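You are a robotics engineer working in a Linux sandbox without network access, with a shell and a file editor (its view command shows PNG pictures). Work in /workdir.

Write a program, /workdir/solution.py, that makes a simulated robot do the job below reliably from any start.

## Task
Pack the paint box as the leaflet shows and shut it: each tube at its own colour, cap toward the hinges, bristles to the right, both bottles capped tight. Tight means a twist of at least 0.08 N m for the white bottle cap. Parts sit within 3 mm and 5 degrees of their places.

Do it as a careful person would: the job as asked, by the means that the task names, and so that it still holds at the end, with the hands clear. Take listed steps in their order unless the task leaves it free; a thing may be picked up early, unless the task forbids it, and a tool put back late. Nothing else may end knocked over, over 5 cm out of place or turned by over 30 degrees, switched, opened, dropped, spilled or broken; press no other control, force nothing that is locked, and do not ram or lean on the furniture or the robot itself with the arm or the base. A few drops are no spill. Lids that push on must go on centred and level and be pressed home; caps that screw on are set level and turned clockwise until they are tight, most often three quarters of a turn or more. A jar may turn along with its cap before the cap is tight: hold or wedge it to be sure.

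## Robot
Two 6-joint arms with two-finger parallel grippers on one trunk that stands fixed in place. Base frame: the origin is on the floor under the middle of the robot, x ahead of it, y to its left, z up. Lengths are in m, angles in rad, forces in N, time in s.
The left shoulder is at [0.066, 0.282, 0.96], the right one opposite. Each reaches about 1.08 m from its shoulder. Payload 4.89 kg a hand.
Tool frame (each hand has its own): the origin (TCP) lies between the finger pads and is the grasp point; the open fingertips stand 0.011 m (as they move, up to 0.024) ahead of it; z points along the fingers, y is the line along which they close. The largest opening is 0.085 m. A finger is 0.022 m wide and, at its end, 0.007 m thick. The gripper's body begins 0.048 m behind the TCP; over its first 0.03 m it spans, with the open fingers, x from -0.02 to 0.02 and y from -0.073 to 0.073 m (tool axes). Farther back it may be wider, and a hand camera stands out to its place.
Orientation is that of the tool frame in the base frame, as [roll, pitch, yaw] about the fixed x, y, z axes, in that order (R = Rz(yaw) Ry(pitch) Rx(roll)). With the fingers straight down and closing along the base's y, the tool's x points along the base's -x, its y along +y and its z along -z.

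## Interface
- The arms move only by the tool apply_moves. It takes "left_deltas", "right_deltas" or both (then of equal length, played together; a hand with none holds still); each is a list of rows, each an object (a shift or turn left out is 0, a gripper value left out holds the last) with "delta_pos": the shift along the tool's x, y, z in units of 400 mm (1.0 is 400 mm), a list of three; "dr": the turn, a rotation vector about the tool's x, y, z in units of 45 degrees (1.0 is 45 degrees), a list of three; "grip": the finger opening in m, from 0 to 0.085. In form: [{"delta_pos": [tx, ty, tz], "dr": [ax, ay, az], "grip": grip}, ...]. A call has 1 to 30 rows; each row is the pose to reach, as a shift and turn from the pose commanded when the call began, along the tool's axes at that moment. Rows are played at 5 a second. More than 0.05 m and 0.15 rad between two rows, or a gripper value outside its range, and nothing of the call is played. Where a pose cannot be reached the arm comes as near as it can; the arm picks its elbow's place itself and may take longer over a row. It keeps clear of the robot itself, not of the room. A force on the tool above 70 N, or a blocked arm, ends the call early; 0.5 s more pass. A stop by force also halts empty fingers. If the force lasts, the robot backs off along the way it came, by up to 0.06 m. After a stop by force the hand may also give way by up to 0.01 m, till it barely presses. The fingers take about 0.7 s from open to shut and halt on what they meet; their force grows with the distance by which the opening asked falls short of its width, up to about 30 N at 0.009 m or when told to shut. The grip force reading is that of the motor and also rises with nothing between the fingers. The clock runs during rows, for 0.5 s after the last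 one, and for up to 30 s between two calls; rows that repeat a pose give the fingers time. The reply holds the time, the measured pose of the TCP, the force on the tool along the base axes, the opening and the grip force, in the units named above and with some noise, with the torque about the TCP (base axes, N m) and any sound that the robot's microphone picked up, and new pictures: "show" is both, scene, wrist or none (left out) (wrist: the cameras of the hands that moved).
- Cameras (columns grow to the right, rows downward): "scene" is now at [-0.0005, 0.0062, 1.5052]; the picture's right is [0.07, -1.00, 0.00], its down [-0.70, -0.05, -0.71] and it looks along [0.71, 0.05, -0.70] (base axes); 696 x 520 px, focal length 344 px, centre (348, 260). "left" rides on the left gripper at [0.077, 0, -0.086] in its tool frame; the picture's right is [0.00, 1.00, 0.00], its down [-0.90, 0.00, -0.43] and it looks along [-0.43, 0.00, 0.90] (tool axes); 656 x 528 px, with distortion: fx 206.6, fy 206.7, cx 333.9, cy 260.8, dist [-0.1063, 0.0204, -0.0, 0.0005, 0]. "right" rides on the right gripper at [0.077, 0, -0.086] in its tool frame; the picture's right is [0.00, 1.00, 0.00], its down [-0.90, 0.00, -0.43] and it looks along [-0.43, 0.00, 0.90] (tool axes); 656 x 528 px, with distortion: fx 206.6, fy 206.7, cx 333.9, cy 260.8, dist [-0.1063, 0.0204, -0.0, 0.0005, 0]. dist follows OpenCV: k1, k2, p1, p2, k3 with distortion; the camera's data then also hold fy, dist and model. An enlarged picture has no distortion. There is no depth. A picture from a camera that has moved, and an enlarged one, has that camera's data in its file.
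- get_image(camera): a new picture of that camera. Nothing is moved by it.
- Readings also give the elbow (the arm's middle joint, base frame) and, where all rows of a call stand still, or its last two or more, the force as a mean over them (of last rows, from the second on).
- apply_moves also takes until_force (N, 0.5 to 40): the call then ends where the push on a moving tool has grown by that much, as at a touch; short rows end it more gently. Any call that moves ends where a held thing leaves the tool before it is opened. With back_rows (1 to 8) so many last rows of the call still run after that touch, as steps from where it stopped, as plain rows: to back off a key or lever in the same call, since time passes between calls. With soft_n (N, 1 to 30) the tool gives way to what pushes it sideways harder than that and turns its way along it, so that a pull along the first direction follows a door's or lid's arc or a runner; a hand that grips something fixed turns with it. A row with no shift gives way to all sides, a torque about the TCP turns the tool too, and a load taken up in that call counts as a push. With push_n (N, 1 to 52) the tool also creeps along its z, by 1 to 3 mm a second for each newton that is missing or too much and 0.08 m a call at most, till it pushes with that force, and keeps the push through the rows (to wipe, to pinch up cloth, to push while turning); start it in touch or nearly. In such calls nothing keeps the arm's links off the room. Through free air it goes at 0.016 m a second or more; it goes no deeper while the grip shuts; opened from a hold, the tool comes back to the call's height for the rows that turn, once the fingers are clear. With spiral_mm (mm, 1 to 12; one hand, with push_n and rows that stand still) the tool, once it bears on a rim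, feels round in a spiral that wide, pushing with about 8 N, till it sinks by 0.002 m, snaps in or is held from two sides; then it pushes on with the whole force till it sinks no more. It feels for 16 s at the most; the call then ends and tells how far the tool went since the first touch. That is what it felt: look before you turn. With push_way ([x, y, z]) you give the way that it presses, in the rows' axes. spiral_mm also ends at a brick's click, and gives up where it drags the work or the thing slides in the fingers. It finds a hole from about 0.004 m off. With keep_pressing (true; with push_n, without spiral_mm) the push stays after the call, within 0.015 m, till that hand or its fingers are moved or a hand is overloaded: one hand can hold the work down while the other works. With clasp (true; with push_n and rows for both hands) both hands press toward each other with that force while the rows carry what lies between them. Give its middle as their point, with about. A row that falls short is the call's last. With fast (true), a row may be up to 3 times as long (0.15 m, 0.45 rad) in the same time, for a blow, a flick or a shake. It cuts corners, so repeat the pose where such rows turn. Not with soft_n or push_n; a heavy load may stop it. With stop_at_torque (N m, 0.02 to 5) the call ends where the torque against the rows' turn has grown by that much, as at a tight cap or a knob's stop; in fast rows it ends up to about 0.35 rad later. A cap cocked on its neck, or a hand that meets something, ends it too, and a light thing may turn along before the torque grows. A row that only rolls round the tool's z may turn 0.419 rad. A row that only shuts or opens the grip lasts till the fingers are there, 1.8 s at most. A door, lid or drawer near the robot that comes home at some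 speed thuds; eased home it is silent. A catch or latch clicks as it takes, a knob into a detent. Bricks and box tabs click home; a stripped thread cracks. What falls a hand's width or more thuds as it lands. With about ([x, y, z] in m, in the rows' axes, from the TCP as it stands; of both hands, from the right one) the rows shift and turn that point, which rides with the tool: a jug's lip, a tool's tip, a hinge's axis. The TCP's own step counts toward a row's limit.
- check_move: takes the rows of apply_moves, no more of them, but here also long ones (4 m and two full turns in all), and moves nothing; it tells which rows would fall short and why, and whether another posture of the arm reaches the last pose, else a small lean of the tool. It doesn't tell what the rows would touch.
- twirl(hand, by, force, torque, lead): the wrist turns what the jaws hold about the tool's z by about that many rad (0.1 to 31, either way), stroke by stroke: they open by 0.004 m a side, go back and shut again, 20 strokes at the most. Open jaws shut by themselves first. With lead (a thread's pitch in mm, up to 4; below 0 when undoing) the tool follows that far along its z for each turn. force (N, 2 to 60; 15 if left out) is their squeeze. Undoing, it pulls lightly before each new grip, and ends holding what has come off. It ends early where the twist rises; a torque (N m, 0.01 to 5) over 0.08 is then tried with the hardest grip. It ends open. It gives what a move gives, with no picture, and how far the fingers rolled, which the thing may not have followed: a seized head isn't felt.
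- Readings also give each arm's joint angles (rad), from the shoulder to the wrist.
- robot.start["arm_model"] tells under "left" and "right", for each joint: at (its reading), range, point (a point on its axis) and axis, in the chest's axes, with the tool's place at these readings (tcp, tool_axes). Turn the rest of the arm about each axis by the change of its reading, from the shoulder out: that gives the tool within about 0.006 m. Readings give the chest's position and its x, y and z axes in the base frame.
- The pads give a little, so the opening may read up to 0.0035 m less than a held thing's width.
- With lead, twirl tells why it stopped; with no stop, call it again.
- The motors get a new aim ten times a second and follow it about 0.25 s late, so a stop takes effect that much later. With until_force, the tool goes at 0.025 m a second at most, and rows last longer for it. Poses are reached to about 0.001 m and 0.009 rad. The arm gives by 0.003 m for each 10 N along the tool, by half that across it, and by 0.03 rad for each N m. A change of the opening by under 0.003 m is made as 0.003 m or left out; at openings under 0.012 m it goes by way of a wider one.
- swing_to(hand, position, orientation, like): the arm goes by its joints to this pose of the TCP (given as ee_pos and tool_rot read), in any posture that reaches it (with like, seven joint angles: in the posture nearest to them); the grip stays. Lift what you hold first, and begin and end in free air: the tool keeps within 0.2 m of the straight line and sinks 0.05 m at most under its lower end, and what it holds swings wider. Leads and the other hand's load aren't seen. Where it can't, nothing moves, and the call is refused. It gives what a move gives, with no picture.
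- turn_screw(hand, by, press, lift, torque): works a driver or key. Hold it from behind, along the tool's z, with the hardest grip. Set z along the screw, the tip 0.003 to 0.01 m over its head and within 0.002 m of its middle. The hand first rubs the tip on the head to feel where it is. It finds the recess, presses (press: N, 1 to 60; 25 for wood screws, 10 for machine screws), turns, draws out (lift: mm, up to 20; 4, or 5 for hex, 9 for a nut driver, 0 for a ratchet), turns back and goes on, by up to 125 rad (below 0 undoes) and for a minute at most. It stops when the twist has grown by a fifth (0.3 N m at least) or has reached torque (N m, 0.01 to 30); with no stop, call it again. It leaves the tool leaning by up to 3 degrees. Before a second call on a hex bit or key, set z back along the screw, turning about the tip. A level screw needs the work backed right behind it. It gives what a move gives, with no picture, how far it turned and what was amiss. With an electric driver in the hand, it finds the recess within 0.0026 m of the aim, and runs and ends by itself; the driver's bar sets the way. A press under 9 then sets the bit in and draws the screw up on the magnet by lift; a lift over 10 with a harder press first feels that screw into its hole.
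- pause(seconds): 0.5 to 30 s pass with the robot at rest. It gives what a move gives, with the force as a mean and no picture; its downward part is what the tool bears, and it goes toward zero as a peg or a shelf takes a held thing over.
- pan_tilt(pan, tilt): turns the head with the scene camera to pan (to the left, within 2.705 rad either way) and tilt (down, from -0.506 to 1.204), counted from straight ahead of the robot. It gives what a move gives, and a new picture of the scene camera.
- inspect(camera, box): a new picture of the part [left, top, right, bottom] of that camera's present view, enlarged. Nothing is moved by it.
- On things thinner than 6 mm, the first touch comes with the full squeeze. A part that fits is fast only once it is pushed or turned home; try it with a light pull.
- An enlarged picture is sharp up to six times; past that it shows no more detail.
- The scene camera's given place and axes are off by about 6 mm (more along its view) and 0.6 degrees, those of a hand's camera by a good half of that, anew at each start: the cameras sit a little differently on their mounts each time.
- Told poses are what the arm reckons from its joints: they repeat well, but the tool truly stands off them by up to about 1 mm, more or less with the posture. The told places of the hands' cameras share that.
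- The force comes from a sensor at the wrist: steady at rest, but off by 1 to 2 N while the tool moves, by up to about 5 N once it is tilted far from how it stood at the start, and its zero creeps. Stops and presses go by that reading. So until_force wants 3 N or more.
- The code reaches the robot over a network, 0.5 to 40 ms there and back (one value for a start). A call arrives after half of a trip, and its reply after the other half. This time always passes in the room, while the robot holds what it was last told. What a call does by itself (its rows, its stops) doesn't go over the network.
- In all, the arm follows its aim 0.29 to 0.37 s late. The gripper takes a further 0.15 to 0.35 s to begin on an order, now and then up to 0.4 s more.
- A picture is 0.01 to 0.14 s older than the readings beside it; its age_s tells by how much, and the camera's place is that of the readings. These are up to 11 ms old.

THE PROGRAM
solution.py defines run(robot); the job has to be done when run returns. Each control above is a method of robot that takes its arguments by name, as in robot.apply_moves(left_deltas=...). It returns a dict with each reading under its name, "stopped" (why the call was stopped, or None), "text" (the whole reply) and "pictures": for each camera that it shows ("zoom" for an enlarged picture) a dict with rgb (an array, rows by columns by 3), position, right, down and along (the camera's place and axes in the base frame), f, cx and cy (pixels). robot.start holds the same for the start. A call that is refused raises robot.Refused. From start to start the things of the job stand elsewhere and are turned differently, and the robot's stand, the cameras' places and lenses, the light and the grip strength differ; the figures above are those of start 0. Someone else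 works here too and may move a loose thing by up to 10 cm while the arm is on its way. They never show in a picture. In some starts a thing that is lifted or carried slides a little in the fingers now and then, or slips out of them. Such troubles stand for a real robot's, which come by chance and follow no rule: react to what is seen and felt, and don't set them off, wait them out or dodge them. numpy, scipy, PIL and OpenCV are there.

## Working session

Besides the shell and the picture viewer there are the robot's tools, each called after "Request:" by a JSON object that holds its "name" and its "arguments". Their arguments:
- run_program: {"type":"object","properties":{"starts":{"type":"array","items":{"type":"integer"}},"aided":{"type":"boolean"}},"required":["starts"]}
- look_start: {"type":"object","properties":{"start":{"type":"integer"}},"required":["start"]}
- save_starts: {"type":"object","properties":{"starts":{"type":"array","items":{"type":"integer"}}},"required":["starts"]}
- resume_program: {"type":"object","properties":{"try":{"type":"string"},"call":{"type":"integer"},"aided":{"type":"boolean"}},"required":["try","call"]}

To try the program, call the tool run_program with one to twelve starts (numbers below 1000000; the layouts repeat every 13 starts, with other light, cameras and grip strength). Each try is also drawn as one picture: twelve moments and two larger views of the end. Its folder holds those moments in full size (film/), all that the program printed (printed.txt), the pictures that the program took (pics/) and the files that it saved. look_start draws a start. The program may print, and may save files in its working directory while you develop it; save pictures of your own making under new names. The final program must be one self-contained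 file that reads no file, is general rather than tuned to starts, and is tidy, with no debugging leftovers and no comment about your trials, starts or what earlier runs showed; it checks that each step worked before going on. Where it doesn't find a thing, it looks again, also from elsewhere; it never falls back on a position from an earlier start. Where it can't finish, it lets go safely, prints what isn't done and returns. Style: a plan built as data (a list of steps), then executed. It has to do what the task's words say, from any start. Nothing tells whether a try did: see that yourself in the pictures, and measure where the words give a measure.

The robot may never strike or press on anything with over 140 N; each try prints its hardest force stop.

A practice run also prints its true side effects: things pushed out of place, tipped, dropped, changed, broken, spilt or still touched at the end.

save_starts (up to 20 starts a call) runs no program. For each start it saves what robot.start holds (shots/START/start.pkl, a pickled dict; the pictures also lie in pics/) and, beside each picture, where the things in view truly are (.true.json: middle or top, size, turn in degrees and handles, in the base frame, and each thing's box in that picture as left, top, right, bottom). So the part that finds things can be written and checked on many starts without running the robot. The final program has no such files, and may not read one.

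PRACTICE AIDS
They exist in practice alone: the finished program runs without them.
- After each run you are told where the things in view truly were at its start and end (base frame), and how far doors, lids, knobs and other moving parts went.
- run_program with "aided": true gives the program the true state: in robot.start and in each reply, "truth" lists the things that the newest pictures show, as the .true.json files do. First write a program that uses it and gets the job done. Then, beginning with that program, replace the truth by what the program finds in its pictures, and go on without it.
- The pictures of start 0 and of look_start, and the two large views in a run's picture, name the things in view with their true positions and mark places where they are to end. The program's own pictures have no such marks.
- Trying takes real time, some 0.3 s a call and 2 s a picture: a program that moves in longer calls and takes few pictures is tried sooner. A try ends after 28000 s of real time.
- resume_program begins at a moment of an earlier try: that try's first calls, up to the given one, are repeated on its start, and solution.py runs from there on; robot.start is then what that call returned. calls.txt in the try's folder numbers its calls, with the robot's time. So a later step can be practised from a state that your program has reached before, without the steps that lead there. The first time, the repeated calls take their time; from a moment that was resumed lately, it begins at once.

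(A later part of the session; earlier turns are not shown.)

```bash
cd /workdir && cat src/75_closing.py src/80_plan.py src/50_arm.py
```

```text
# ---------------------------------------------------------------------------------- the box, the caps and the lid

BOX_GRIP = tool_pose((0.130, SOCKET_ROW * MM, 0.0105), 90 * DEG)
BOX_PIVOT, BOX_HOME, BOX_BACKS = -0.03, 0.015, (0.072, 0.06, 0.05)
CAP_GRIP = tool_pose((0, 0, tip_ahead(0.025) - 4.5 * MM), 90 * DEG)
CAP_LOOSE, CAP_TIGHT, CAP_TORQUE = 57, 52, 0.14


def lag_of_box(arm, block_width, way):
    """How the box lags behind the hand that turns it one way, told by how far it has prised the fingers apart."""
    angles, pivot = np.arange(25) * DEG, shift(*BOX_GRIP[:3, 3])
    twist = np.interp(arm.width, (block_width + 0.022 * np.sin(angles)) / np.cos(angles), angles)
    return pivot @ turn('z', -way * twist) @ inv(pivot)


class Packer(Handler):
    """The robot at the bench, with all that the job asks of it."""

    def find_everything(self):
        rounds, self.surveyed = iter(LOOKOUTS), False
        self.persist(lambda: self.surveyed, lambda: self.survey(next(rounds)), len(LOOKOUTS), 'the things are not in sight')

    def carrier(self, boxes):
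        """An arm and its grip that can slide the box through these poses, or None."""
        scene, boxes = self.scene, np.array([self.scene.box, *boxes])
        for lean, arm, way in itertools.product(sorted(range(-12, 13, 2), key=abs), self.rig.arms, (0, np.pi)):
            grip = BOX_GRIP @ turn('y', lean * DEG) @ shift(z=-tip_ahead(0.06)) @ turn('z', way)
            spare, rolls, _ = arm.linkage.solve(boxes @ grip)
            if spare.min() > 0.008 and np.abs(np.diff(rolls)).max() < 1 and all(
                    links_room(arm, box @ grip, scene.furniture() + scene.case(box), PARKING[arm.other.name]) > 0 for box in boxes):
                return arm, grip
        return None

    def slide_box(self, boxes):
        """Take the box by the block of its sockets and slide it through these poses."""
        scene = self.scene
        if not self.carrier(boxes):
            raise Trouble('there is no way to slide the box')
        arm, grip = self.carrier(boxes)
        self.travel(arm, shift(z=HOVER) @ scene.box @ grip, 0.068)
        if not scene.refit_box([arm.look(apply(scene.box, [(0.06, -0.1, 0.04), (0.16, 0.05, 0.04), (0.16, -0.1, 0)]))]):
            return self.look_round()
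        arm.steer(shift(z=0.035) @ scene.box @ grip, 0.7 * MM)
        if arm.feel(scene.box @ grip) > 2 * MM:
            raise Trouble('the fingers met something on their way to the box')
        arm.jaws(0.0)
        scene.move_box(levelled(scene.box, MAT_TOP))
        block_width, way = arm.width, np.sign(heading(inv(boxes[0]) @ boxes[:2][-1]))
        for box in boxes + boxes[-1:]:
            stopped = arm.play(arm.path(box @ inv(scene.box) @ arm.aim, step=0.008, swing=0.06))
            scene.move_box(levelled(arm.pose @ inv(grip) @ lag_of_box(arm, block_width, way), MAT_TOP))
            if stopped or gap(arm.aim, scene.box @ grip)[1] > 28 * DEG:
                break
        arm.play(arm.path(scene.box @ grip, swing=0.06))
        arm.jaws(0.068)
        arm.move(shift(z=HOVER) @ arm.aim)
        if not scene.refit_box(self.look_about(scene.box[:3, 3])):
            self.look_round()

    def box_at(self, y, angle=0.0):
        """The box's pose on the middle line of the mat, turned by an angle from how it stands."""
        return pose(apply(self.scene.bench, (0, y, 0))) @ turn('z', heading(self.scene.box) + angle)

    def turn_box(self):
        """Clear one thing out of the box's way, or if nothing is in it, slide the box up to a quarter of the way round."""
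        scene, ways = self.scene, []
        scene.need_open_lid()
        for part in scene.parts:
            if part.pose is None and part.searches < 3:
                return self.look_for(part)
        angle = heading(inv(scene.box) @ scene.bench)
        for sweep in (angle, angle - np.sign(angle) * 2 * np.pi):
            boxes = [self.box_at(np.interp(abs(sweep - part), (15 * DEG, 50 * DEG), (BOX_HOME, BOX_PIVOT)), part)
                     for part in np.linspace(0, sweep, 2 + int(abs(sweep) / (6 * DEG)))]
            stage = boxes[:len(boxes) // 2 + 1] if abs(sweep) > 120 * DEG else boxes
            if abs(sweep) < 215 * DEG and self.carrier(stage):
                swept = [thing for box in boxes for thing in scene.case(box)]
                blockers = [part for part in scene.parts if self.holder(part) or part.pose is not None
                            and not scene.in_box(part.pose) and room(part.shape, part.pose, swept) < 5 * MM]
                ways.append((sorted(blockers, key=lambda part: not self.holder(part)), swept, stage))
        if not ways:
            raise Trouble('there is no way to turn the box')
        blockers, swept, stage = min(ways, key=lambda way: len(way[0]))
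        if not blockers:
            return self.slide_box(stage)
        spots = Route(scene, self.rig.arms, blockers[0]).free_spots(swept)
        goals = [Station(spot.pose, spot.cost, final=True) for spot in spots]
        backs = [self.box_at(y) for y in BOX_BACKS if y > (inv(scene.bench) @ scene.box)[1, 3] + 0.012 and self.carrier([self.box_at(y)])]
        if backs and not Route(scene, self.rig.arms, blockers[0], goals).holds():
            self.slide_box(backs[:1])
        else:
            self.advance(blockers[0], goals)

    def face_box(self):
        """Turn the box round if need be, and then survey afresh, as its inside gives the cameras better marks."""
        def facing():
            return abs(heading(inv(self.scene.bench) @ self.scene.box)) < 25 * DEG

        if not facing():
            self.persist(facing, self.turn_box, 24, 'the box does not face the robot')
            self.find_everything()

    def tighten(self, cap, seat):
        """Turn a cap that sits on its bottle until the twist is there; tells whether it went down and is tight."""
        scene = self.scene
        arm = max(self.rig.arms, key=lambda arm: arm.spare(scene.box @ seat.pose @ CAP_GRIP))
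        self.travel(arm, shift(z=HOVER) @ scene.box @ seat.pose @ CAP_GRIP, 0.035)
        scene.refit_box([arm.look(cap.corners(), 0.03)])
        tool = levelled(scene.box @ seat.pose, cap.pose[2, 3]) @ CAP_GRIP
        arm.steer(shift(z=0.014) @ tool)
        if arm.feel(tool, step=0.003) > 2 * MM:
            raise Trouble('the fingers met something on their way to the cap')
        reply = arm.twirl(by=14, torque=CAP_TORQUE, lead=2.5)
        cap.pose = levelled(cap.pose, min(cap.pose[2, 3], arm.pose[2, 3] - CAP_GRIP[2, 3]))
        arm.jaws(0.035)
        arm.move(shift(z=HOVER) @ arm.aim)
        self.sight(arm, cap, shift(z=HOVER) @ tool, 0.035)
        return 'rose to the torque' in reply['text']

    def screw_on(self, cap, x):
        loose, tight = Seat((x, SOCKET_ROW, CAP_LOOSE), 6, askew=10 * DEG), Seat((x, SOCKET_ROW, CAP_TIGHT), 0)
        halfway, twists = Seat((x, SOCKET_ROW, (CAP_LOOSE + CAP_TIGHT) / 2), 0, askew=10 * DEG), [False]

        def attempt():
            if not any(self.is_seated(cap, seat) for seat in (halfway, tight)):
                self.pack(cap, loose)
            twists.append(self.tighten(cap, loose))

        self.persist(lambda: twists[-1] and self.is_seated(cap, tight), attempt, 4, 'the cap is not tight')

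    def at_tab(self, angle):
        """The tool's pose when its fingertips pinch the sides of the lid's tab, with the lid so far open."""
        box = self.scene.box
        pivot = apply(box @ hinged(angle), (0, -0.2165, 0.01425))
        return tool_pose(pivot, heading(box) + np.pi / 2, box[:2, 0] * 45 * DEG) @ shift(z=4 * MM - tip_ahead(0.04))

    def look_at_lid(self, arm):
        self.travel(arm, self.at_tab(self.scene.lid) @ shift(z=-0.06), 0.06)
        front = [(-0.08, -0.22, 0.03), (0.08, -0.22, -0.03), (0, -0.1, 0)]
        angles = (self.scene.lid, 0) if self.scene.lid < 80 * DEG else (self.scene.lid,)
        self.scene.refit_lid([arm.look(np.vstack([apply(self.scene.box @ hinged(angle), front) for angle in angles]))])

    def lower_lid(self):
        """Lead the lid down by its tab."""
        scene = self.scene
        arc = np.array([self.at_tab(angle) for angle in np.linspace(scene.lid, 0, 10)])
        arm = max(self.rig.arms, key=lambda arm: arm.spare(arc).min())
        self.look_at_lid(arm)
        arm.steer(self.at_tab(scene.lid) @ shift(z=-0.02), 0.7 * MM)
        arm.feel(self.at_tab(scene.lid), 5)
        arm.jaws(0.034)
        if arm.width > 0.037:
            steps = np.r_[np.arange(scene.lid, 6 * DEG, -2.5 * DEG), np.arange(min(scene.lid, 6 * DEG), 0, -0.5 * DEG)]
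            if not arm.play([self.at_tab(angle) for angle in steps[steps > 2 * DEG]]):
                arm.play([self.at_tab(angle) for angle in steps[steps <= 2 * DEG]] + [self.at_tab(0)], until_force=6)
            scene.lid = min(steps, key=lambda angle: gap(self.at_tab(angle), arm.pose)[0], default=0.0)
        arm.jaws(0.06)
        arm.move(arm.aim @ shift(z=-0.06))
        self.look_at_lid(arm)

    def shut_lid(self):
        self.persist(lambda: self.scene.lid < 1.2 * DEG, self.lower_lid, 3, 'the lid is not shut')

    def stand_back(self):
        """Put down what the hands hold and take them clear of the bench."""
        for arm in self.rig.arms:
            self.persist(lambda: not arm.held, lambda: self.give_up(arm.held), 3, f'the {arm.name} hand is not empty')
        for arm in self.rig.arms:
            self.persist(lambda: gap(arm.aim, PARKING[arm.name])[0] < 0.02, lambda: self.park(arm), 3, f'the {arm.name} hand is not clear')


# ---------------------------------------------------------------------------------- the job

def plan(scene):
    """The leaflet's steps, each as its words, the skill that does it and that skill's arguments."""
    tube_releases = [(x, 0, z) for x in (0, -1, 1) for z in (3, 3.8, 5)]
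    return [
        ('find the box and the parts', Packer.find_everything),
        ('turn the box to face the robot', Packer.face_box),
        *[(f'lay the {tube.name} in its slot', Packer.pack, tube, Seat((x, 46.3, 12.3), 6, RESTING_TUBE, tube_releases))
          for tube, x in zip(scene.tubes.values(), SLOTS)],
        ('lay the keeper bar over the tubes', Packer.pack, scene.bar, Seat((0, BAR_NOTCH, 29.3), 15.7)),
        ('slide the divider in', Packer.pack, scene.divider, Seat((DIVIDER_GROOVE, SOCKET_ROW, 21), 32, off=(2.4, 6, 2.4))),
        ('stand the dipper in its socket', Packer.pack, scene.dipper, Seat((SOCKETS[0], SOCKET_ROW, 21), 12)),
        *[('stand a bottle in its socket', Packer.pack, bottle, Seat((x, SOCKET_ROW, 31), 12))
          for bottle, x in zip(scene.bottles, SOCKETS[1:])],
        *[('screw a cap on tight', Packer.screw_on, cap, x) for cap, x in zip(scene.caps, SOCKETS[1:])],
        *[('lay a brush in the racks', Packer.pack, brush, Seat((-74, y, 30.3), 8, releases=[(0, 0, z) for z in (0.5, 3, 5, 7, 8)]))
          for brush, y in zip(scene.brushes, NOTCHES)],
        ('shut the lid', Packer.shut_lid),
    ]


def run(robot):
    packer = Packer(robot)
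    steps = plan(packer.scene)
    try:
        while steps:
            _, skill, *arguments = steps[0]
            skill(packer, *arguments)
            steps.pop(0)
    except Trouble as trouble:
        print(f'Stopped, as {trouble}. Not done:', '; '.join(words for words, *_ in steps))
    try:
        packer.stand_back()
    except Trouble as trouble:
        print(f'Could not stand back, as {trouble}.')


# ---------------------------------------------------------------------------------- moving an arm

class Trouble(Exception):
    """A step did not go as it should."""


class Rig:
    """The robot with its newest readings."""

    def __init__(self, robot):
        self.robot, self.state, self.lenses = robot, dict(robot.start), robot.start['pictures']
        self.arms = self.left, self.right = Arm(self, 'left'), Arm(self, 'right')
        self.left.other, self.right.other = self.right, self.left

    def call(self, control, **arguments):
        try:
            reply = getattr(self.robot, control)(**arguments)
        except self.robot.Refused as refusal:
            raise Trouble(f'{control} was refused: {refusal}') from refusal
        self.state.update(reply)
        return reply


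class Arm:
    def __init__(self, rig, name):
        self.rig, self.name = rig, name
        self.linkage = Linkage(rig.state['arm_model'][name], np.array(rig.state['chest position']))
        self.aim, self.mount = self.pose, MOUNT
        self.other = self.grey = self.held = self.in_hand = self.held_width = None
        self.mishaps = 0

    def read(self, what):
        return np.array(self.rig.state[f'{self.name}_{what}'])

    @property
    def pose(self):
        return pose(self.read('ee_pos'), Rotation.from_euler('xyz', self.read('tool_rot')).as_matrix())

    @property
    def width(self):
        return float(self.read('gripper_width'))

    def squeeze(self):
        """The grip's force, as the mean of two readings."""
        first = self.read('gripper_force')
        self.rig.call('pause', seconds=0.5)
        return (first + self.read('gripper_force')) / 2

    def hand(self):
        return hand_shape(round(self.width / MM)), self.pose

    def spare(self, T):
        return self.linkage.solve(T)[0]

    def between(self, A, B, step=0.045, swing=0.135):
        """Poses from A to B, round the way that the wrist's range allows."""
        (yaw_a, lean_a), (yaw_b, lean_b) = yaw_and_lean(A), yaw_and_lean(B)
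        change = (yaw_b - yaw_a + np.pi) % (2 * np.pi) - np.pi
        rolls = self.linkage.solve(np.array([A, B]))[1]
        change += 2 * np.pi * np.round((rolls[0] - rolls[1] - change) / (2 * np.pi))
        angle = np.hypot(change, np.linalg.norm(lean_b - lean_a)) * (1 + 0.3 * np.linalg.norm([lean_a, lean_b], axis=1).max())
        count = int(np.ceil(max(gap(A, B)[0] / step, angle / swing, 1)))
        return [tool_pose(A[:3, 3] + (B[:3, 3] - A[:3, 3]) * part, yaw_a + change * part, lean_a + (lean_b - lean_a) * part)
                for part in np.arange(1, count + 1) / count]

    def path(self, *poses, **limits):
        return [T for A, B in zip((self.aim,) + poses, poses) for T in self.between(A, B, **limits) + [B]]

    def rows(self, poses, grip=None):
        rows = []
        for T in poses:
            six = six_of(inv(self.aim) @ T)
            rows.append({'delta_pos': (six[:3] / 0.4).tolist(), 'dr': (six[3:] / (45 * DEG)).tolist()})
            if grip is not None:
                rows[-1]['grip'] = float(np.clip(grip, 0, OPEN))
        return rows

    def play(self, poses, grip=None, **options):
        """Run through poses; returns why the arm stopped early, or None."""
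        poses = list(poses)
        while poses:
            count = next((i for i, T in enumerate(poses[:30]) if gap(self.aim, T)[1] > 2.9), 30)
            part, poses = poses[:count], poses[count:]
            reply = self.rig.call('apply_moves', **{self.name + '_deltas': self.rows(part, grip)}, **options)
            if reply['stopped'] or gap(part[-1], self.pose)[0] > 0.012:
                self.aim = self.pose
                return reply['stopped'] or 'fell short'
            self.aim = part[-1]
        return None

    def move(self, *poses, grip=None, **options):
        """Go through poses in free air and come to rest; back away from anything that stops the arm."""
        way = [self.aim] + self.path(*poses)
        stopped = self.play(way[1:], grip, **options)
        if stopped:
            if 'left the tool' not in stopped:
                reached = np.argmin([np.dot(gap(T, self.pose), (1, 0.1)) for T in way])
                self.play(self.path(*way[:reached][:-3:-1]))
            raise Trouble(f'the {self.name} arm was stopped: {stopped}')

    def steer(self, T, within=0.25 * MM):
        """Go to a pose close by and correct for the joints' friction."""
        self.move(T)
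        for _ in range(3):
            off, askew = gap(self.pose, T)
            if max(off, 0.1 * askew) < within:
                break
            self.move(self.aim @ inv(self.pose) @ T)
        self.aim = T

    def feel(self, T, force=4, step=0.005):
        """Go slowly to a pose, or until something is touched; tells how far short of it the tool is."""
        way = unit((T - self.aim)[:3, 3])
        self.play(self.path(T, step=step), until_force=force)
        return (T - self.pose)[:3, 3] @ way

    def press(self, T, force):
        """Shift sideways to over or under a pose, while pushing straight down."""
        level = pose((*T[:2, 3], self.aim[2, 3]), T[:3, :3])
        rows = self.rows(self.path(level, step=max(MM, gap(self.aim, level)[0] / 24)) + [level] * 2)
        self.rig.call('apply_moves', **{self.name + '_deltas': rows}, push_n=force, push_way=(-UP @ self.aim[:3, :3]).tolist())
        self.aim = pose((*T[:2, 3], self.pose[2, 3]), T[:3, :3])

    def jaws(self, opening):
        self.play([self.aim] * 2, opening)

    def twirl(self, **settings):
        reply = self.rig.call('twirl', hand=self.name, **settings)
        self.aim = self.pose
        return reply

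    def look(self, points, margin=0.01):
        """An enlarged picture that holds these points."""
        local = apply(inv(self.pose @ self.mount), points)
        flat = np.vstack([(local[:, :2] + side * margin) / np.maximum(local[:, 2:], 0.03) for side in (-1, 1)])
        flat[:, 1] = np.minimum(flat[:, 1], 0.62)
        lens, square = self.rig.lenses[self.name], np.sum(flat ** 2, axis=1, keepdims=True)
        size = np.array(lens['rgb'].shape[1::-1])
        pixels = flat * (1 + lens['dist'][0] * square + lens['dist'][1] * square ** 2) * lens['f'] + (lens['cx'], lens['cy'])
        low, high = np.clip([pixels.min(0), pixels.max(0)], 0, size)
        half = np.clip(np.max((high - low) / size), 1 / 6, 1) * size / 2
        middle = np.clip((low + high) / 2, half, size - half)
        box = np.round(np.r_[middle - half, middle + half]).astype(int).tolist()
        picture, tool = self.rig.call('inspect', camera=self.name, box=box)['pictures']['zoom'], self.pose
        view = View(picture, tool @ self.mount, [(finger_screen(round(self.width / MM)), tool), self.other.hand()], self.grey)
        view.tool, view.opening = tool, round(self.width / MM, 1)
        return view
```

```bash
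cd /workdir && cat src/55_scene.py src/40_kin.py; cat dev/t79.py
```

```text
# ---------------------------------------------------------------------------------- what is where

# How far a pose may be off, along and about three axes, before it is fitted to pictures.
ANYHOW = [6 * MM, 6 * MM, 6 * MM, 15 * DEG, 15 * DEG, 10 * DEG]
RESTING = [3 * MM, 3 * MM, 1.5 * MM, 2 * DEG, 2 * DEG, 5 * DEG]
LYING = [3 * MM, 3 * MM, 0.25 * MM, 0.05 * DEG, 0.05 * DEG, 5 * DEG]
FLAT = [3 * MM, 3 * MM, 1 * MM, 0.03 * DEG, 0.03 * DEG, 1 * DEG]
FAR_OFF = [3 * MM, 3 * MM, 3 * MM, 0.2 * DEG, 0.2 * DEG, 0.3 * DEG]
GRIPPED = [1 * MM, 1 * MM, 0.25 * MM, 0.3 * DEG, 0.1 * DEG, 0.3 * DEG]
SLID = [8 * MM, 1 * MM, 8 * MM, 0.5 * DEG, 15 * DEG, 0.5 * DEG]
HINGED = [1 * MM, 1 * MM, 1 * MM, 10 * DEG, 0.2 * DEG, 0.2 * DEG]
SEEN, LID_OPEN = 0.36, 95 * DEG


class Part:
    def __init__(self, kind, paint='paint'):
        self.kind, self.shape, self.paint = kind, kind.shape, paint
        self.pose, self.last_seen, self.searches, self.tried = None, None, 0, []
        self.name = kind.name if paint == 'paint' else f'{paint} {kind.name}'

    def corners(self, T=None):
        return apply(self.pose if T is None else T, self.shape.corners)

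    def failures(self, tool):
        """How often a try at this part with about this pose of the tool has gone wrong."""
        return sum(np.all(np.less(gap(tool, T), (0.008, 8 * DEG))) for T in self.tried)

    def lose(self):
        self.pose, self.last_seen = None, self.pose


class Scene:
    """The poses of the table, the bench (its mat), the box and the parts, as last seen."""

    def __init__(self):
        self.table = self.bench = self.box = None
        self.lid, self.mirages, self.table_seen = LID_OPEN, [], False
        self.tubes = {paint: Part(TUBE, paint) for paint in PAINTS}
        self.bottles, self.caps, self.brushes = ([Part(kind) for _ in range(count)]
                                                 for kind, count in ((BOTTLE, 2), (CAP, 2), (BRUSH, 3)))
        self.bar, self.divider, self.dipper = Part(BAR), Part(DIVIDER), Part(DIPPER)
        self.parts = [*self.tubes.values(), *self.bottles, *self.brushes, *self.caps, self.bar, self.divider, self.dipper]

    def case(self, box=None):
        box = self.box if box is None else box
        return [(BOX.shape, box), (LID, box @ hinged(self.lid))]

    def loose(self, *but):
        return [(part.shape, part.pose) for part in self.parts if part.pose is not None and part not in but]

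    def furniture(self):
        return [(TABLE, self.table), (BENCH, self.bench)]

    def things(self, *but):
        """All that the hands keep clear of, the large things first."""
        return self.furniture() + [(BOX.shape, self.box), (LID_BERTH, self.box @ hinged(self.lid))] + self.loose(*but)

    def within(self, frame, places, half, middle=(0, 0)):
        """Which places lie over a rectangle of a frame."""
        return np.all(np.abs((places[..., :2] - frame[:2, 3]) @ frame[:2, :2] - middle) < half, axis=-1)

    def in_box(self, T):
        return self.within(self.box, T[:3, 3], (0.16, 0.102)) and T[2, 3] < MAT_TOP + 0.065

    def move_box(self, box):
        """The box is now here, and so is what lies in it."""
        for part in self.parts:
            if part.pose is not None and self.in_box(part.pose):
                part.pose = box @ inv(self.box) @ part.pose
        self.box = box

    def find_bench(self, views):
        views = [view.among(self.case()) for view in views]
        found = Chart(views, *TABLE_CORNERS, 5 * MM).search(MAT, TABLE_TOP, 3)
        mats = [T @ turn('z', np.pi * (T[1, 0] > 0)) for _, T in found]
        mats = [fit(views, MAT.shape, likeliest(views, MAT.shape, T, T, BOX_SPANS), FLAT, 3 * MM) for T in mats]
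        mats = [T for T in mats if grade(views, MAT.shape, T) > SEEN]
        if not mats:
            raise Trouble('the mat is not in sight')
        self.bench = levelled(max(mats, key=lambda T: grade(views, MAT.shape, T)), MAT_TOP)

    def find_table(self, views):
        """Find the table by its edges. If the front one doesn't show, the table is taken to lie square under the mat."""
        def fitted(T):
            for spans in ([0, 0.05, 0, 0, 0, 8 * DEG], [0.09, 0, 0, 0, 0, 0]):
                T = likeliest(views, TOP, T, T, spans, faint=40)
            return fit(views, TOP, T, FLAT, 3 * MM)

        views = [view.among(self.case() + [(MAT.shape, self.bench)]) for view in views]
        T = max((fitted(self.bench @ shift(y=y)) for y in (-0.03, 0, 0.03, 0.06)), key=lambda T: explained(views, TOP, T))
        index, _, strength = edges_borne(views, TOP, T)
        self.table_seen = strength[TOP.points[index, 1] < TOP.low[0, 1] + MM].sum() > 30
        self.table = levelled(T, MAT_TOP) if self.table_seen else self.bench

    def find_box(self, views):
        found = Chart(views, *TABLE_CORNERS, 5 * MM).search(BOX, MAT_TOP, 3)
        if not found:
            raise Trouble('the box is not in sight')
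        boxes = [fit(views, BOX.shape, T, FLAT, 8 * MM) for _, T in found]
        self.move_box(levelled(max(boxes, key=lambda T: grade(views, BOX.shape, T)), MAT_TOP))

    def refit_box(self, views):
        """Follow the box by a small shift; tells whether it was still there."""
        def fitted(T):
            T = fit(views, BOX.shape, T, FLAT, 3 * MM)
            return support(views, BOX.shape, T), T

        views, level = [view.among(self.case()[1:] + self.loose()) for view in views], levelled(self.box, MAT_TOP)
        mark, box = fitted(level)
        if mark < 0.55:
            mark, box = max((mark, box), fitted(likeliest(views, BOX.shape, level, level, BOX_SPANS)), key=lambda pair: pair[0])
        if mark > 0.4:
            self.move_box(box)
        return mark > 0.4

    def refit_lid(self, views):
        """Find how far the lid is open: about as far as was thought, or else it has fallen shut or back."""
        def evidence(T):
            uncovered = [view.among([(LID, T)] + self.loose()) for view in views]
            return explained(views, LID, T) + explained(uncovered, BOX.shape, self.box)

        lids = [fit(views, LID, self.box @ hinged(angle), HINGED, 8 * MM, self.box[:3, :3]) for angle in (self.lid, 0, LID_OPEN)]
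        T = max(lids, key=evidence)
        if support(views, LID, T) > SEEN:
            self.lid = -six_of(inv(self.box) @ T)[3]

    def follow_box(self, views):
        """Find the box in views of the whole table, though it may have been moved or its lid may have fallen."""
        if not self.refit_box(views):
            self.refit_lid(views)
            if not self.refit_box(views):
                self.find_box(views)

    def need_open_lid(self):
        if self.lid < 80 * DEG:
            raise Trouble('the lid has fallen shut')

    def squared(self, kind, T):
        """The pose of a round thing or a brush, spun about its axis so that its y lies level or along the bench."""
        if kind is BRUSH:
            return T @ turn('x', np.arctan2(-T[2, 1], T[2, 2]))
        if not kind.round:
            return T
        y = np.cross(UP, T[:3, 2]) if np.hypot(*T[:2, 2]) > 0.1 else np.cross(T[:3, 2], self.bench[:3, 0])
        return pose(T[:3, 3], np.stack([np.cross(unit(y), T[:3, 2]), unit(y), T[:3, 2]], axis=1))

    def ground(self, places):
        """The height of the mat or the table under these places."""
        return np.where(self.within(self.bench, places, (0.42, 0.15)), MAT_TOP, TABLE_TOP)

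    def laid(self, kind, T):
        """The pose nearest to T at which a thing lies flat, and on the mat or the table unless it is well above them."""
        T = self.squared(kind, T)
        resting, twin = max(((lie, twin) for lie, _ in kind.lies for twin in kind.twins),
                            key=lambda pair: pair[0][2, :3] @ (T @ pair[1])[2, :3])
        foot = T @ twin @ inv(resting)
        height = min((MAT_TOP, TABLE_TOP), key=lambda level: abs(level - foot[2, 3]))
        height = max(height if abs(height - foot[2, 3]) < 4 * MM else foot[2, 3], self.ground(T[:3, 3]))
        flat = levelled(foot, height) @ resting
        return pose((*T[:2, 3], flat[2, 3]), flat[:3, :3])

    def grade(self, views, part, T, known=()):
        """How well the views bear out a part at a pose, and not at all if it would be sunk in the mat or the table."""
        corners = part.corners(T)
        return grade(views, part.shape, T, part.paint, known) * np.all(corners[:, 2] > self.ground(corners) - 6 * MM)

    def clear_views(self, views, part):
        return [view.among(self.case() + self.loose(part) + [(FIXTURES, self.bench)]) for view in views]

    def nearby(self, views, part, T, doubt):
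        """The pose of a part that is within a few mm of T."""
        T = likeliest(views, part.shape, T, pose(T[:3, 3]), [8 * MM, 8 * MM, 0, 0, 0, 5 * DEG * (not part.kind.round)])
        return fit(views, part.shape, T, doubt, 1.5 * MM)

    def tumbled(self, views, part, T):
        """Fits of a round thing near T that stands, leans on an edge or lies, whichever way."""
        for tilt, yaw in [(0, 0), *itertools.product((25, 90), range(0, 360, 45))]:
            U = pose(T[:3, 3]) @ turn('z', yaw * DEG) @ turn('y', tilt * DEG)
            U = shift(z=np.max(self.ground(part.corners(U)) - part.corners(U)[:, 2])) @ U
            U = likeliest(views, part.shape, U, pose(U[:3, 3]), [12 * MM, 12 * MM, 0, 0, 0, 0])
            yield fit(views, part.shape, U, ANYHOW, 3 * MM)

    def settled(self, views, part, T):
        """The grade and pose of a part that is about at T. It lies flat unless the views speak against that."""
        def best_fit(T):
            fits = [self.nearby(views, part, self.laid(part.kind, T), LYING), fit(views, part.shape, T, ANYHOW, 4 * MM),
                    fit(views, part.shape, self.nearby(views, part, T, RESTING), ANYHOW, 2 * MM)]
            return fits[np.argmax([self.grade(views, part, U) * trust for U, trust in zip(fits, (1, 0.86, 0.86))])]

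        views, thought = self.clear_views(views, part), T
        T = best_fit(T)
        if part.kind.round and not self.in_box(T) and self.grade(views, part, T) < 0.6:
            others = [U for U in self.tumbled(views, part, thought) if self.grade(views, part, U) > 1.25 * SEEN]
            T = max([T, *others], key=lambda U: explained(views, part.shape, U))
        if part.kind is DIPPER or part.kind is CAP and not self.in_box(T):
            T = max((T, best_fit(T @ OVERTURNED)), key=lambda U: explained(views, part.shape, U))
        return self.grade(views, part, T), self.squared(part.kind, T)

    def chart(self, views, low, high, *but):
        """A map of a piece of the table, without what is known to be there already."""
        chart = Chart(views, low, high, 2 * MM)
        chart.blank_out(self.case() + self.loose(*but) + [(BACKDROP, self.table)])
        return chart

    def candidates(self, chart, part, count=1):
        """Where things like this part seem to lie on the table, with their grades, the best first."""
        def on_mat(places):
            return self.within(self.bench, places, (0.445, 0.175))

        def on_table(places):
            return self.within(self.table, places, (0.6, 0.355), (0, 0.095)) & ~self.within(self.bench, places, (0.42, 0.15))

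        levels = [(MAT_TOP, on_mat), (TABLE_TOP, on_table)] + [(MAT_TOP + 0.012, on_mat)] * (part.kind is BRUSH)
        found = [pair for height, allowed in levels for pair in chart.search(part.kind, height, count + 10, allowed)]
        found = sorted(found, key=lambda pair: -pair[0])[:2 * count + 14]
        return self.borne_out(chart.views, part, found + [(1.0, self.bench @ STAND)] * (part.kind is DIVIDER), RESTING)

    def best_way_round(self, views, part, T):
        """A round thing on its side looks much the same after a quarter turn; this tells which way it lies."""
        ways = [pose(T[:3, 3], turn('z', quarters * np.pi / 2)[:3, :3] @ T[:3, :3]) for quarters in range(4 if abs(T[2, 2]) < 0.5 else 1)]
        return max((self.nearby(views, part, way, LYING) for way in ways), key=lambda U: support(views, part.shape, U))

    def possible(self, part, T):
        """Whether a part could be at a pose: not inside anything else, and not up in the air."""
        others = self.case() + self.loose(part) + [(FIXTURES, self.bench)] * part.kind.round
        return (any(room(part.shape, shift(z=up) @ T, others, 0, -2.5 * MM) > -2.5 * MM for up in (0, 2 * MM))
                and room(part.shape, T, self.furniture() + others, 8 * MM, 7 * MM) < 7 * MM)

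    def borne_out(self, views, part, found, doubt):
        """Fit and grade the poses that a search has found, and leave out those at which other things are."""
        views, graded, kept = self.clear_views(views, part), [], []
        others = self.case() + self.loose(part) + [(FIXTURES, self.bench), (MAT.shape, self.bench)]
        known = [outlines(view, others) for view in views]
        for score, T in found:
            T = self.best_way_round(views, part, T) if part.kind.round else T
            if part.kind is BAR:
                T = fit(views, part.shape, T, RESTING, 3 * MM)
                T = likeliest(views, part.shape, T, T, [0.06, 0, 0, 0, 0, 0])
            T = fit(views, part.shape, T, doubt, 3 * MM)
            flat = self.laid(part.kind, T)
            if 2 * MM < flat[2, 3] - T[2, 3] < 12 * MM:
                T = max((T, self.nearby(views, part, flat, LYING)), key=lambda U: self.grade(views, part, U))
            elif abs(flat[2, 3] - T[2, 3]) < 2 * MM and flat[2, :3] @ self.squared(part.kind, T)[2, :3] > np.cos(4 * DEG):
                T = flat
            trust = score ** 0.2 * (1 if self.within(self.bench, T[:3, 3], (0.445, 0.175)) else 0.8)
            trust *= 0.6 ** sum(kind is part.kind and gap(T, U)[0] < 0.015 for kind, U in self.mirages)
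            trust *= 0.8 if part.kind.round and T[2, 2] < 0.5 else 1
            if self.possible(part, T):
                graded.append((self.grade(views, part, T, known), trust, self.squared(part.kind, T)))
        for mark, _, T in sorted(graded, key=lambda entry: -entry[0] * entry[1]):
            if room(part.shape, T, [(part.shape, U) for _, U in kept]) > 1 * MM:
                kept.append((mark, T))
        return kept

    def find_near(self, views, part, place):
        """Find a part that has fallen or been moved, on the table or on any level of the box."""
        chart = Chart(views, place[:2] - 0.14 - part.kind.radius, place[:2] + 0.14 + part.kind.radius, 2 * MM)
        chart.blank_out([(BACKDROP, self.table)])
        found = [pair for height in MAT_TOP + np.array([-12, 0, 6, 12, 18, 26, 34]) * MM
                 for pair in chart.search(part.kind, height, 6)]
        known = [other.pose for other in self.parts if other.kind is part.kind and other.pose is not None]
        found = [(score, T) for score, T in found if all(gap(T, U)[0] > 0.008 for U in known)]
        graded = self.borne_out(views, part, sorted(found, key=lambda pair: -pair[0])[:30], ANYHOW)
        part.pose = next((T for mark, T in graded if mark > SEEN), None)

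    def find_parts(self, views):
        """Find all parts whose places are not known, the plainest kinds first."""
        chart = self.chart(views, *TABLE_CORNERS)
        for kind in (TUBE, BOTTLE, BRUSH, CAP, BAR, DIVIDER, DIPPER):
            missing = [part for part in self.parts if part.kind is kind and part.pose is None]
            if not missing:
                continue
            poses = [T for mark, T in self.candidates(chart, Part(kind), len(missing))[:len(missing)] if mark > 0.2]
            if kind is TUBE and poses:
                paints = name_paints([self.paint_of(views, T) for T in poses], [part.paint for part in missing])
                missing = [self.tubes[paint] for paint in paints]
            for part, T in zip(missing, poses):
                part.pose = T
            chart.blank_out([(kind.shape, T) for T in poses] + [(REST, self.bench)] * (kind is BRUSH))

    def paint_of(self, views, T):
        seen, names = map(np.concatenate, zip(*[surface_tints(view.among(self.case()), TUBE.shape, T) for view in views]))
        return np.median(seen[names == 'paint'], axis=0)


# ---------------------------------------------------------------------------------- the arms' reach

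class Linkage:
    """An arm's joints for poses of its tool, with the elbow up and the wrist turned outward."""

    def __init__(self, model, chest):
        points, axes = np.array(model['point']), np.array(model['axis'])
        self.base, across = points[0] + chest, axes[1]

        def planar(v):
            return np.linalg.norm(v - across * (v @ across))

        self.upper, self.fore = planar(points[3] - points[1]), planar(points[4] - points[3])
        wrist = points[6] + axes[6] * ((points[5] - points[6]) @ axes[6])
        self.offset = (wrist - points[0]) @ across
        self.knuckle = planar(wrist - points[4])
        self.tool = np.linalg.norm(wrist - model['tcp'])

    def solve(self, T):
        """For one pose or many: the reach to spare (negative where a joint forbids it), the wrist's roll,
        and the line of the links from the elbow to the gripper."""
        x, y, z, tcp = (T[..., :3, column] for column in range(4))
        wrist = tcp - self.tool * z
        flat = np.linalg.norm(wrist[..., :2] - self.base[:2], axis=-1)
        pan = np.arctan2(wrist[..., 1] - self.base[1], wrist[..., 0] - self.base[0])
        pan = pan - np.arcsin(self.offset / np.maximum(flat, 0.2))
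        across = np.stack([-np.sin(pan), np.cos(pan), 0 * pan], axis=-1)
        outward = unit(np.cross(z, across))
        joint = wrist - self.offset * across - self.knuckle * outward
        length = np.linalg.norm(joint - self.base, axis=-1, keepdims=True)
        way = (joint - self.base) / length
        along = np.clip((self.upper ** 2 - self.fore ** 2 + length ** 2) / (2 * length), 0, self.upper)
        elbow = self.base + way * along + np.cross(way, across) * np.sqrt(self.upper ** 2 - along ** 2)
        roll = np.arctan2(np.sum(outward * y, axis=-1), -np.sum(outward * x, axis=-1))
        allowed = (flat > 0.3) & (np.abs(roll) < 2.88) & (np.abs(np.sum(z * across, axis=-1)) < 0.93)
        housing = joint + self.offset * across
        links = np.stack([elbow - 0.025 * across, joint - 0.025 * across, housing, housing - 0.02 * outward, wrist, tcp - 0.2 * z], axis=-2)
        return np.where(allowed, self.upper + self.fore - length[..., 0], -1.0), roll, links
exec(open('dev/lib.py').read())
def tell(h):
    y, l = yaw_and_lean(h.tool); return '%s%s(%.2f,%.2f) y%.0f l%.0f/%.0f o%.0f c%.1f' % (h.arm.name[0], '^' * h.station.airborne, *h.tool[:2, 3], y / DEG, *(l / DEG), (h.opening - h.grip.width) / MM, h.cost)
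if __name__=='__main__':
  pk=snap('037_start53',9); S=pk.scene; p=S.tubes['umber']
  for n in (None,59,60):
    if n: p.pose=loadd('runs/037_start53',n)[1].tubes['umber'].pose
    r=Route(S,pk.rig.arms,p,plan(S)[9][3].stations(S.box)); print(show(p.pose),[tell(h) for h in r.holds() or []]); p.searches=1; d=r.drag(); print(d and (show(d[1]),d[2]))
  for run in ('037_start63','037_start76','037_start50','037_start60','037_start64'):
    pk=snap(run,1); S=pk.scene
    for n in (None,16):
        if n: S=loadd('runs/'+run,n)[1]; pk.scene=S
        if S.bar.pose is None: continue
        def adv(part,goals,seat=None):
            h=Route(S,pk.rig.arms,part,goals).holds(); print(run,n,part.name,show(part.pose),[tell(x) for x in h or []], h and 'lid room %.1f'%(1000*min(hand_room(T,h[0].opening,S.case()[1:],.05) for T in (h[0].tool,h[0].backed(),shift(z=HOVER)@h[0].tool))))
        pk.advance=adv; pk.slide_box=lambda b: print(run,n,'slide',len(b)); pk.turn_box()
```

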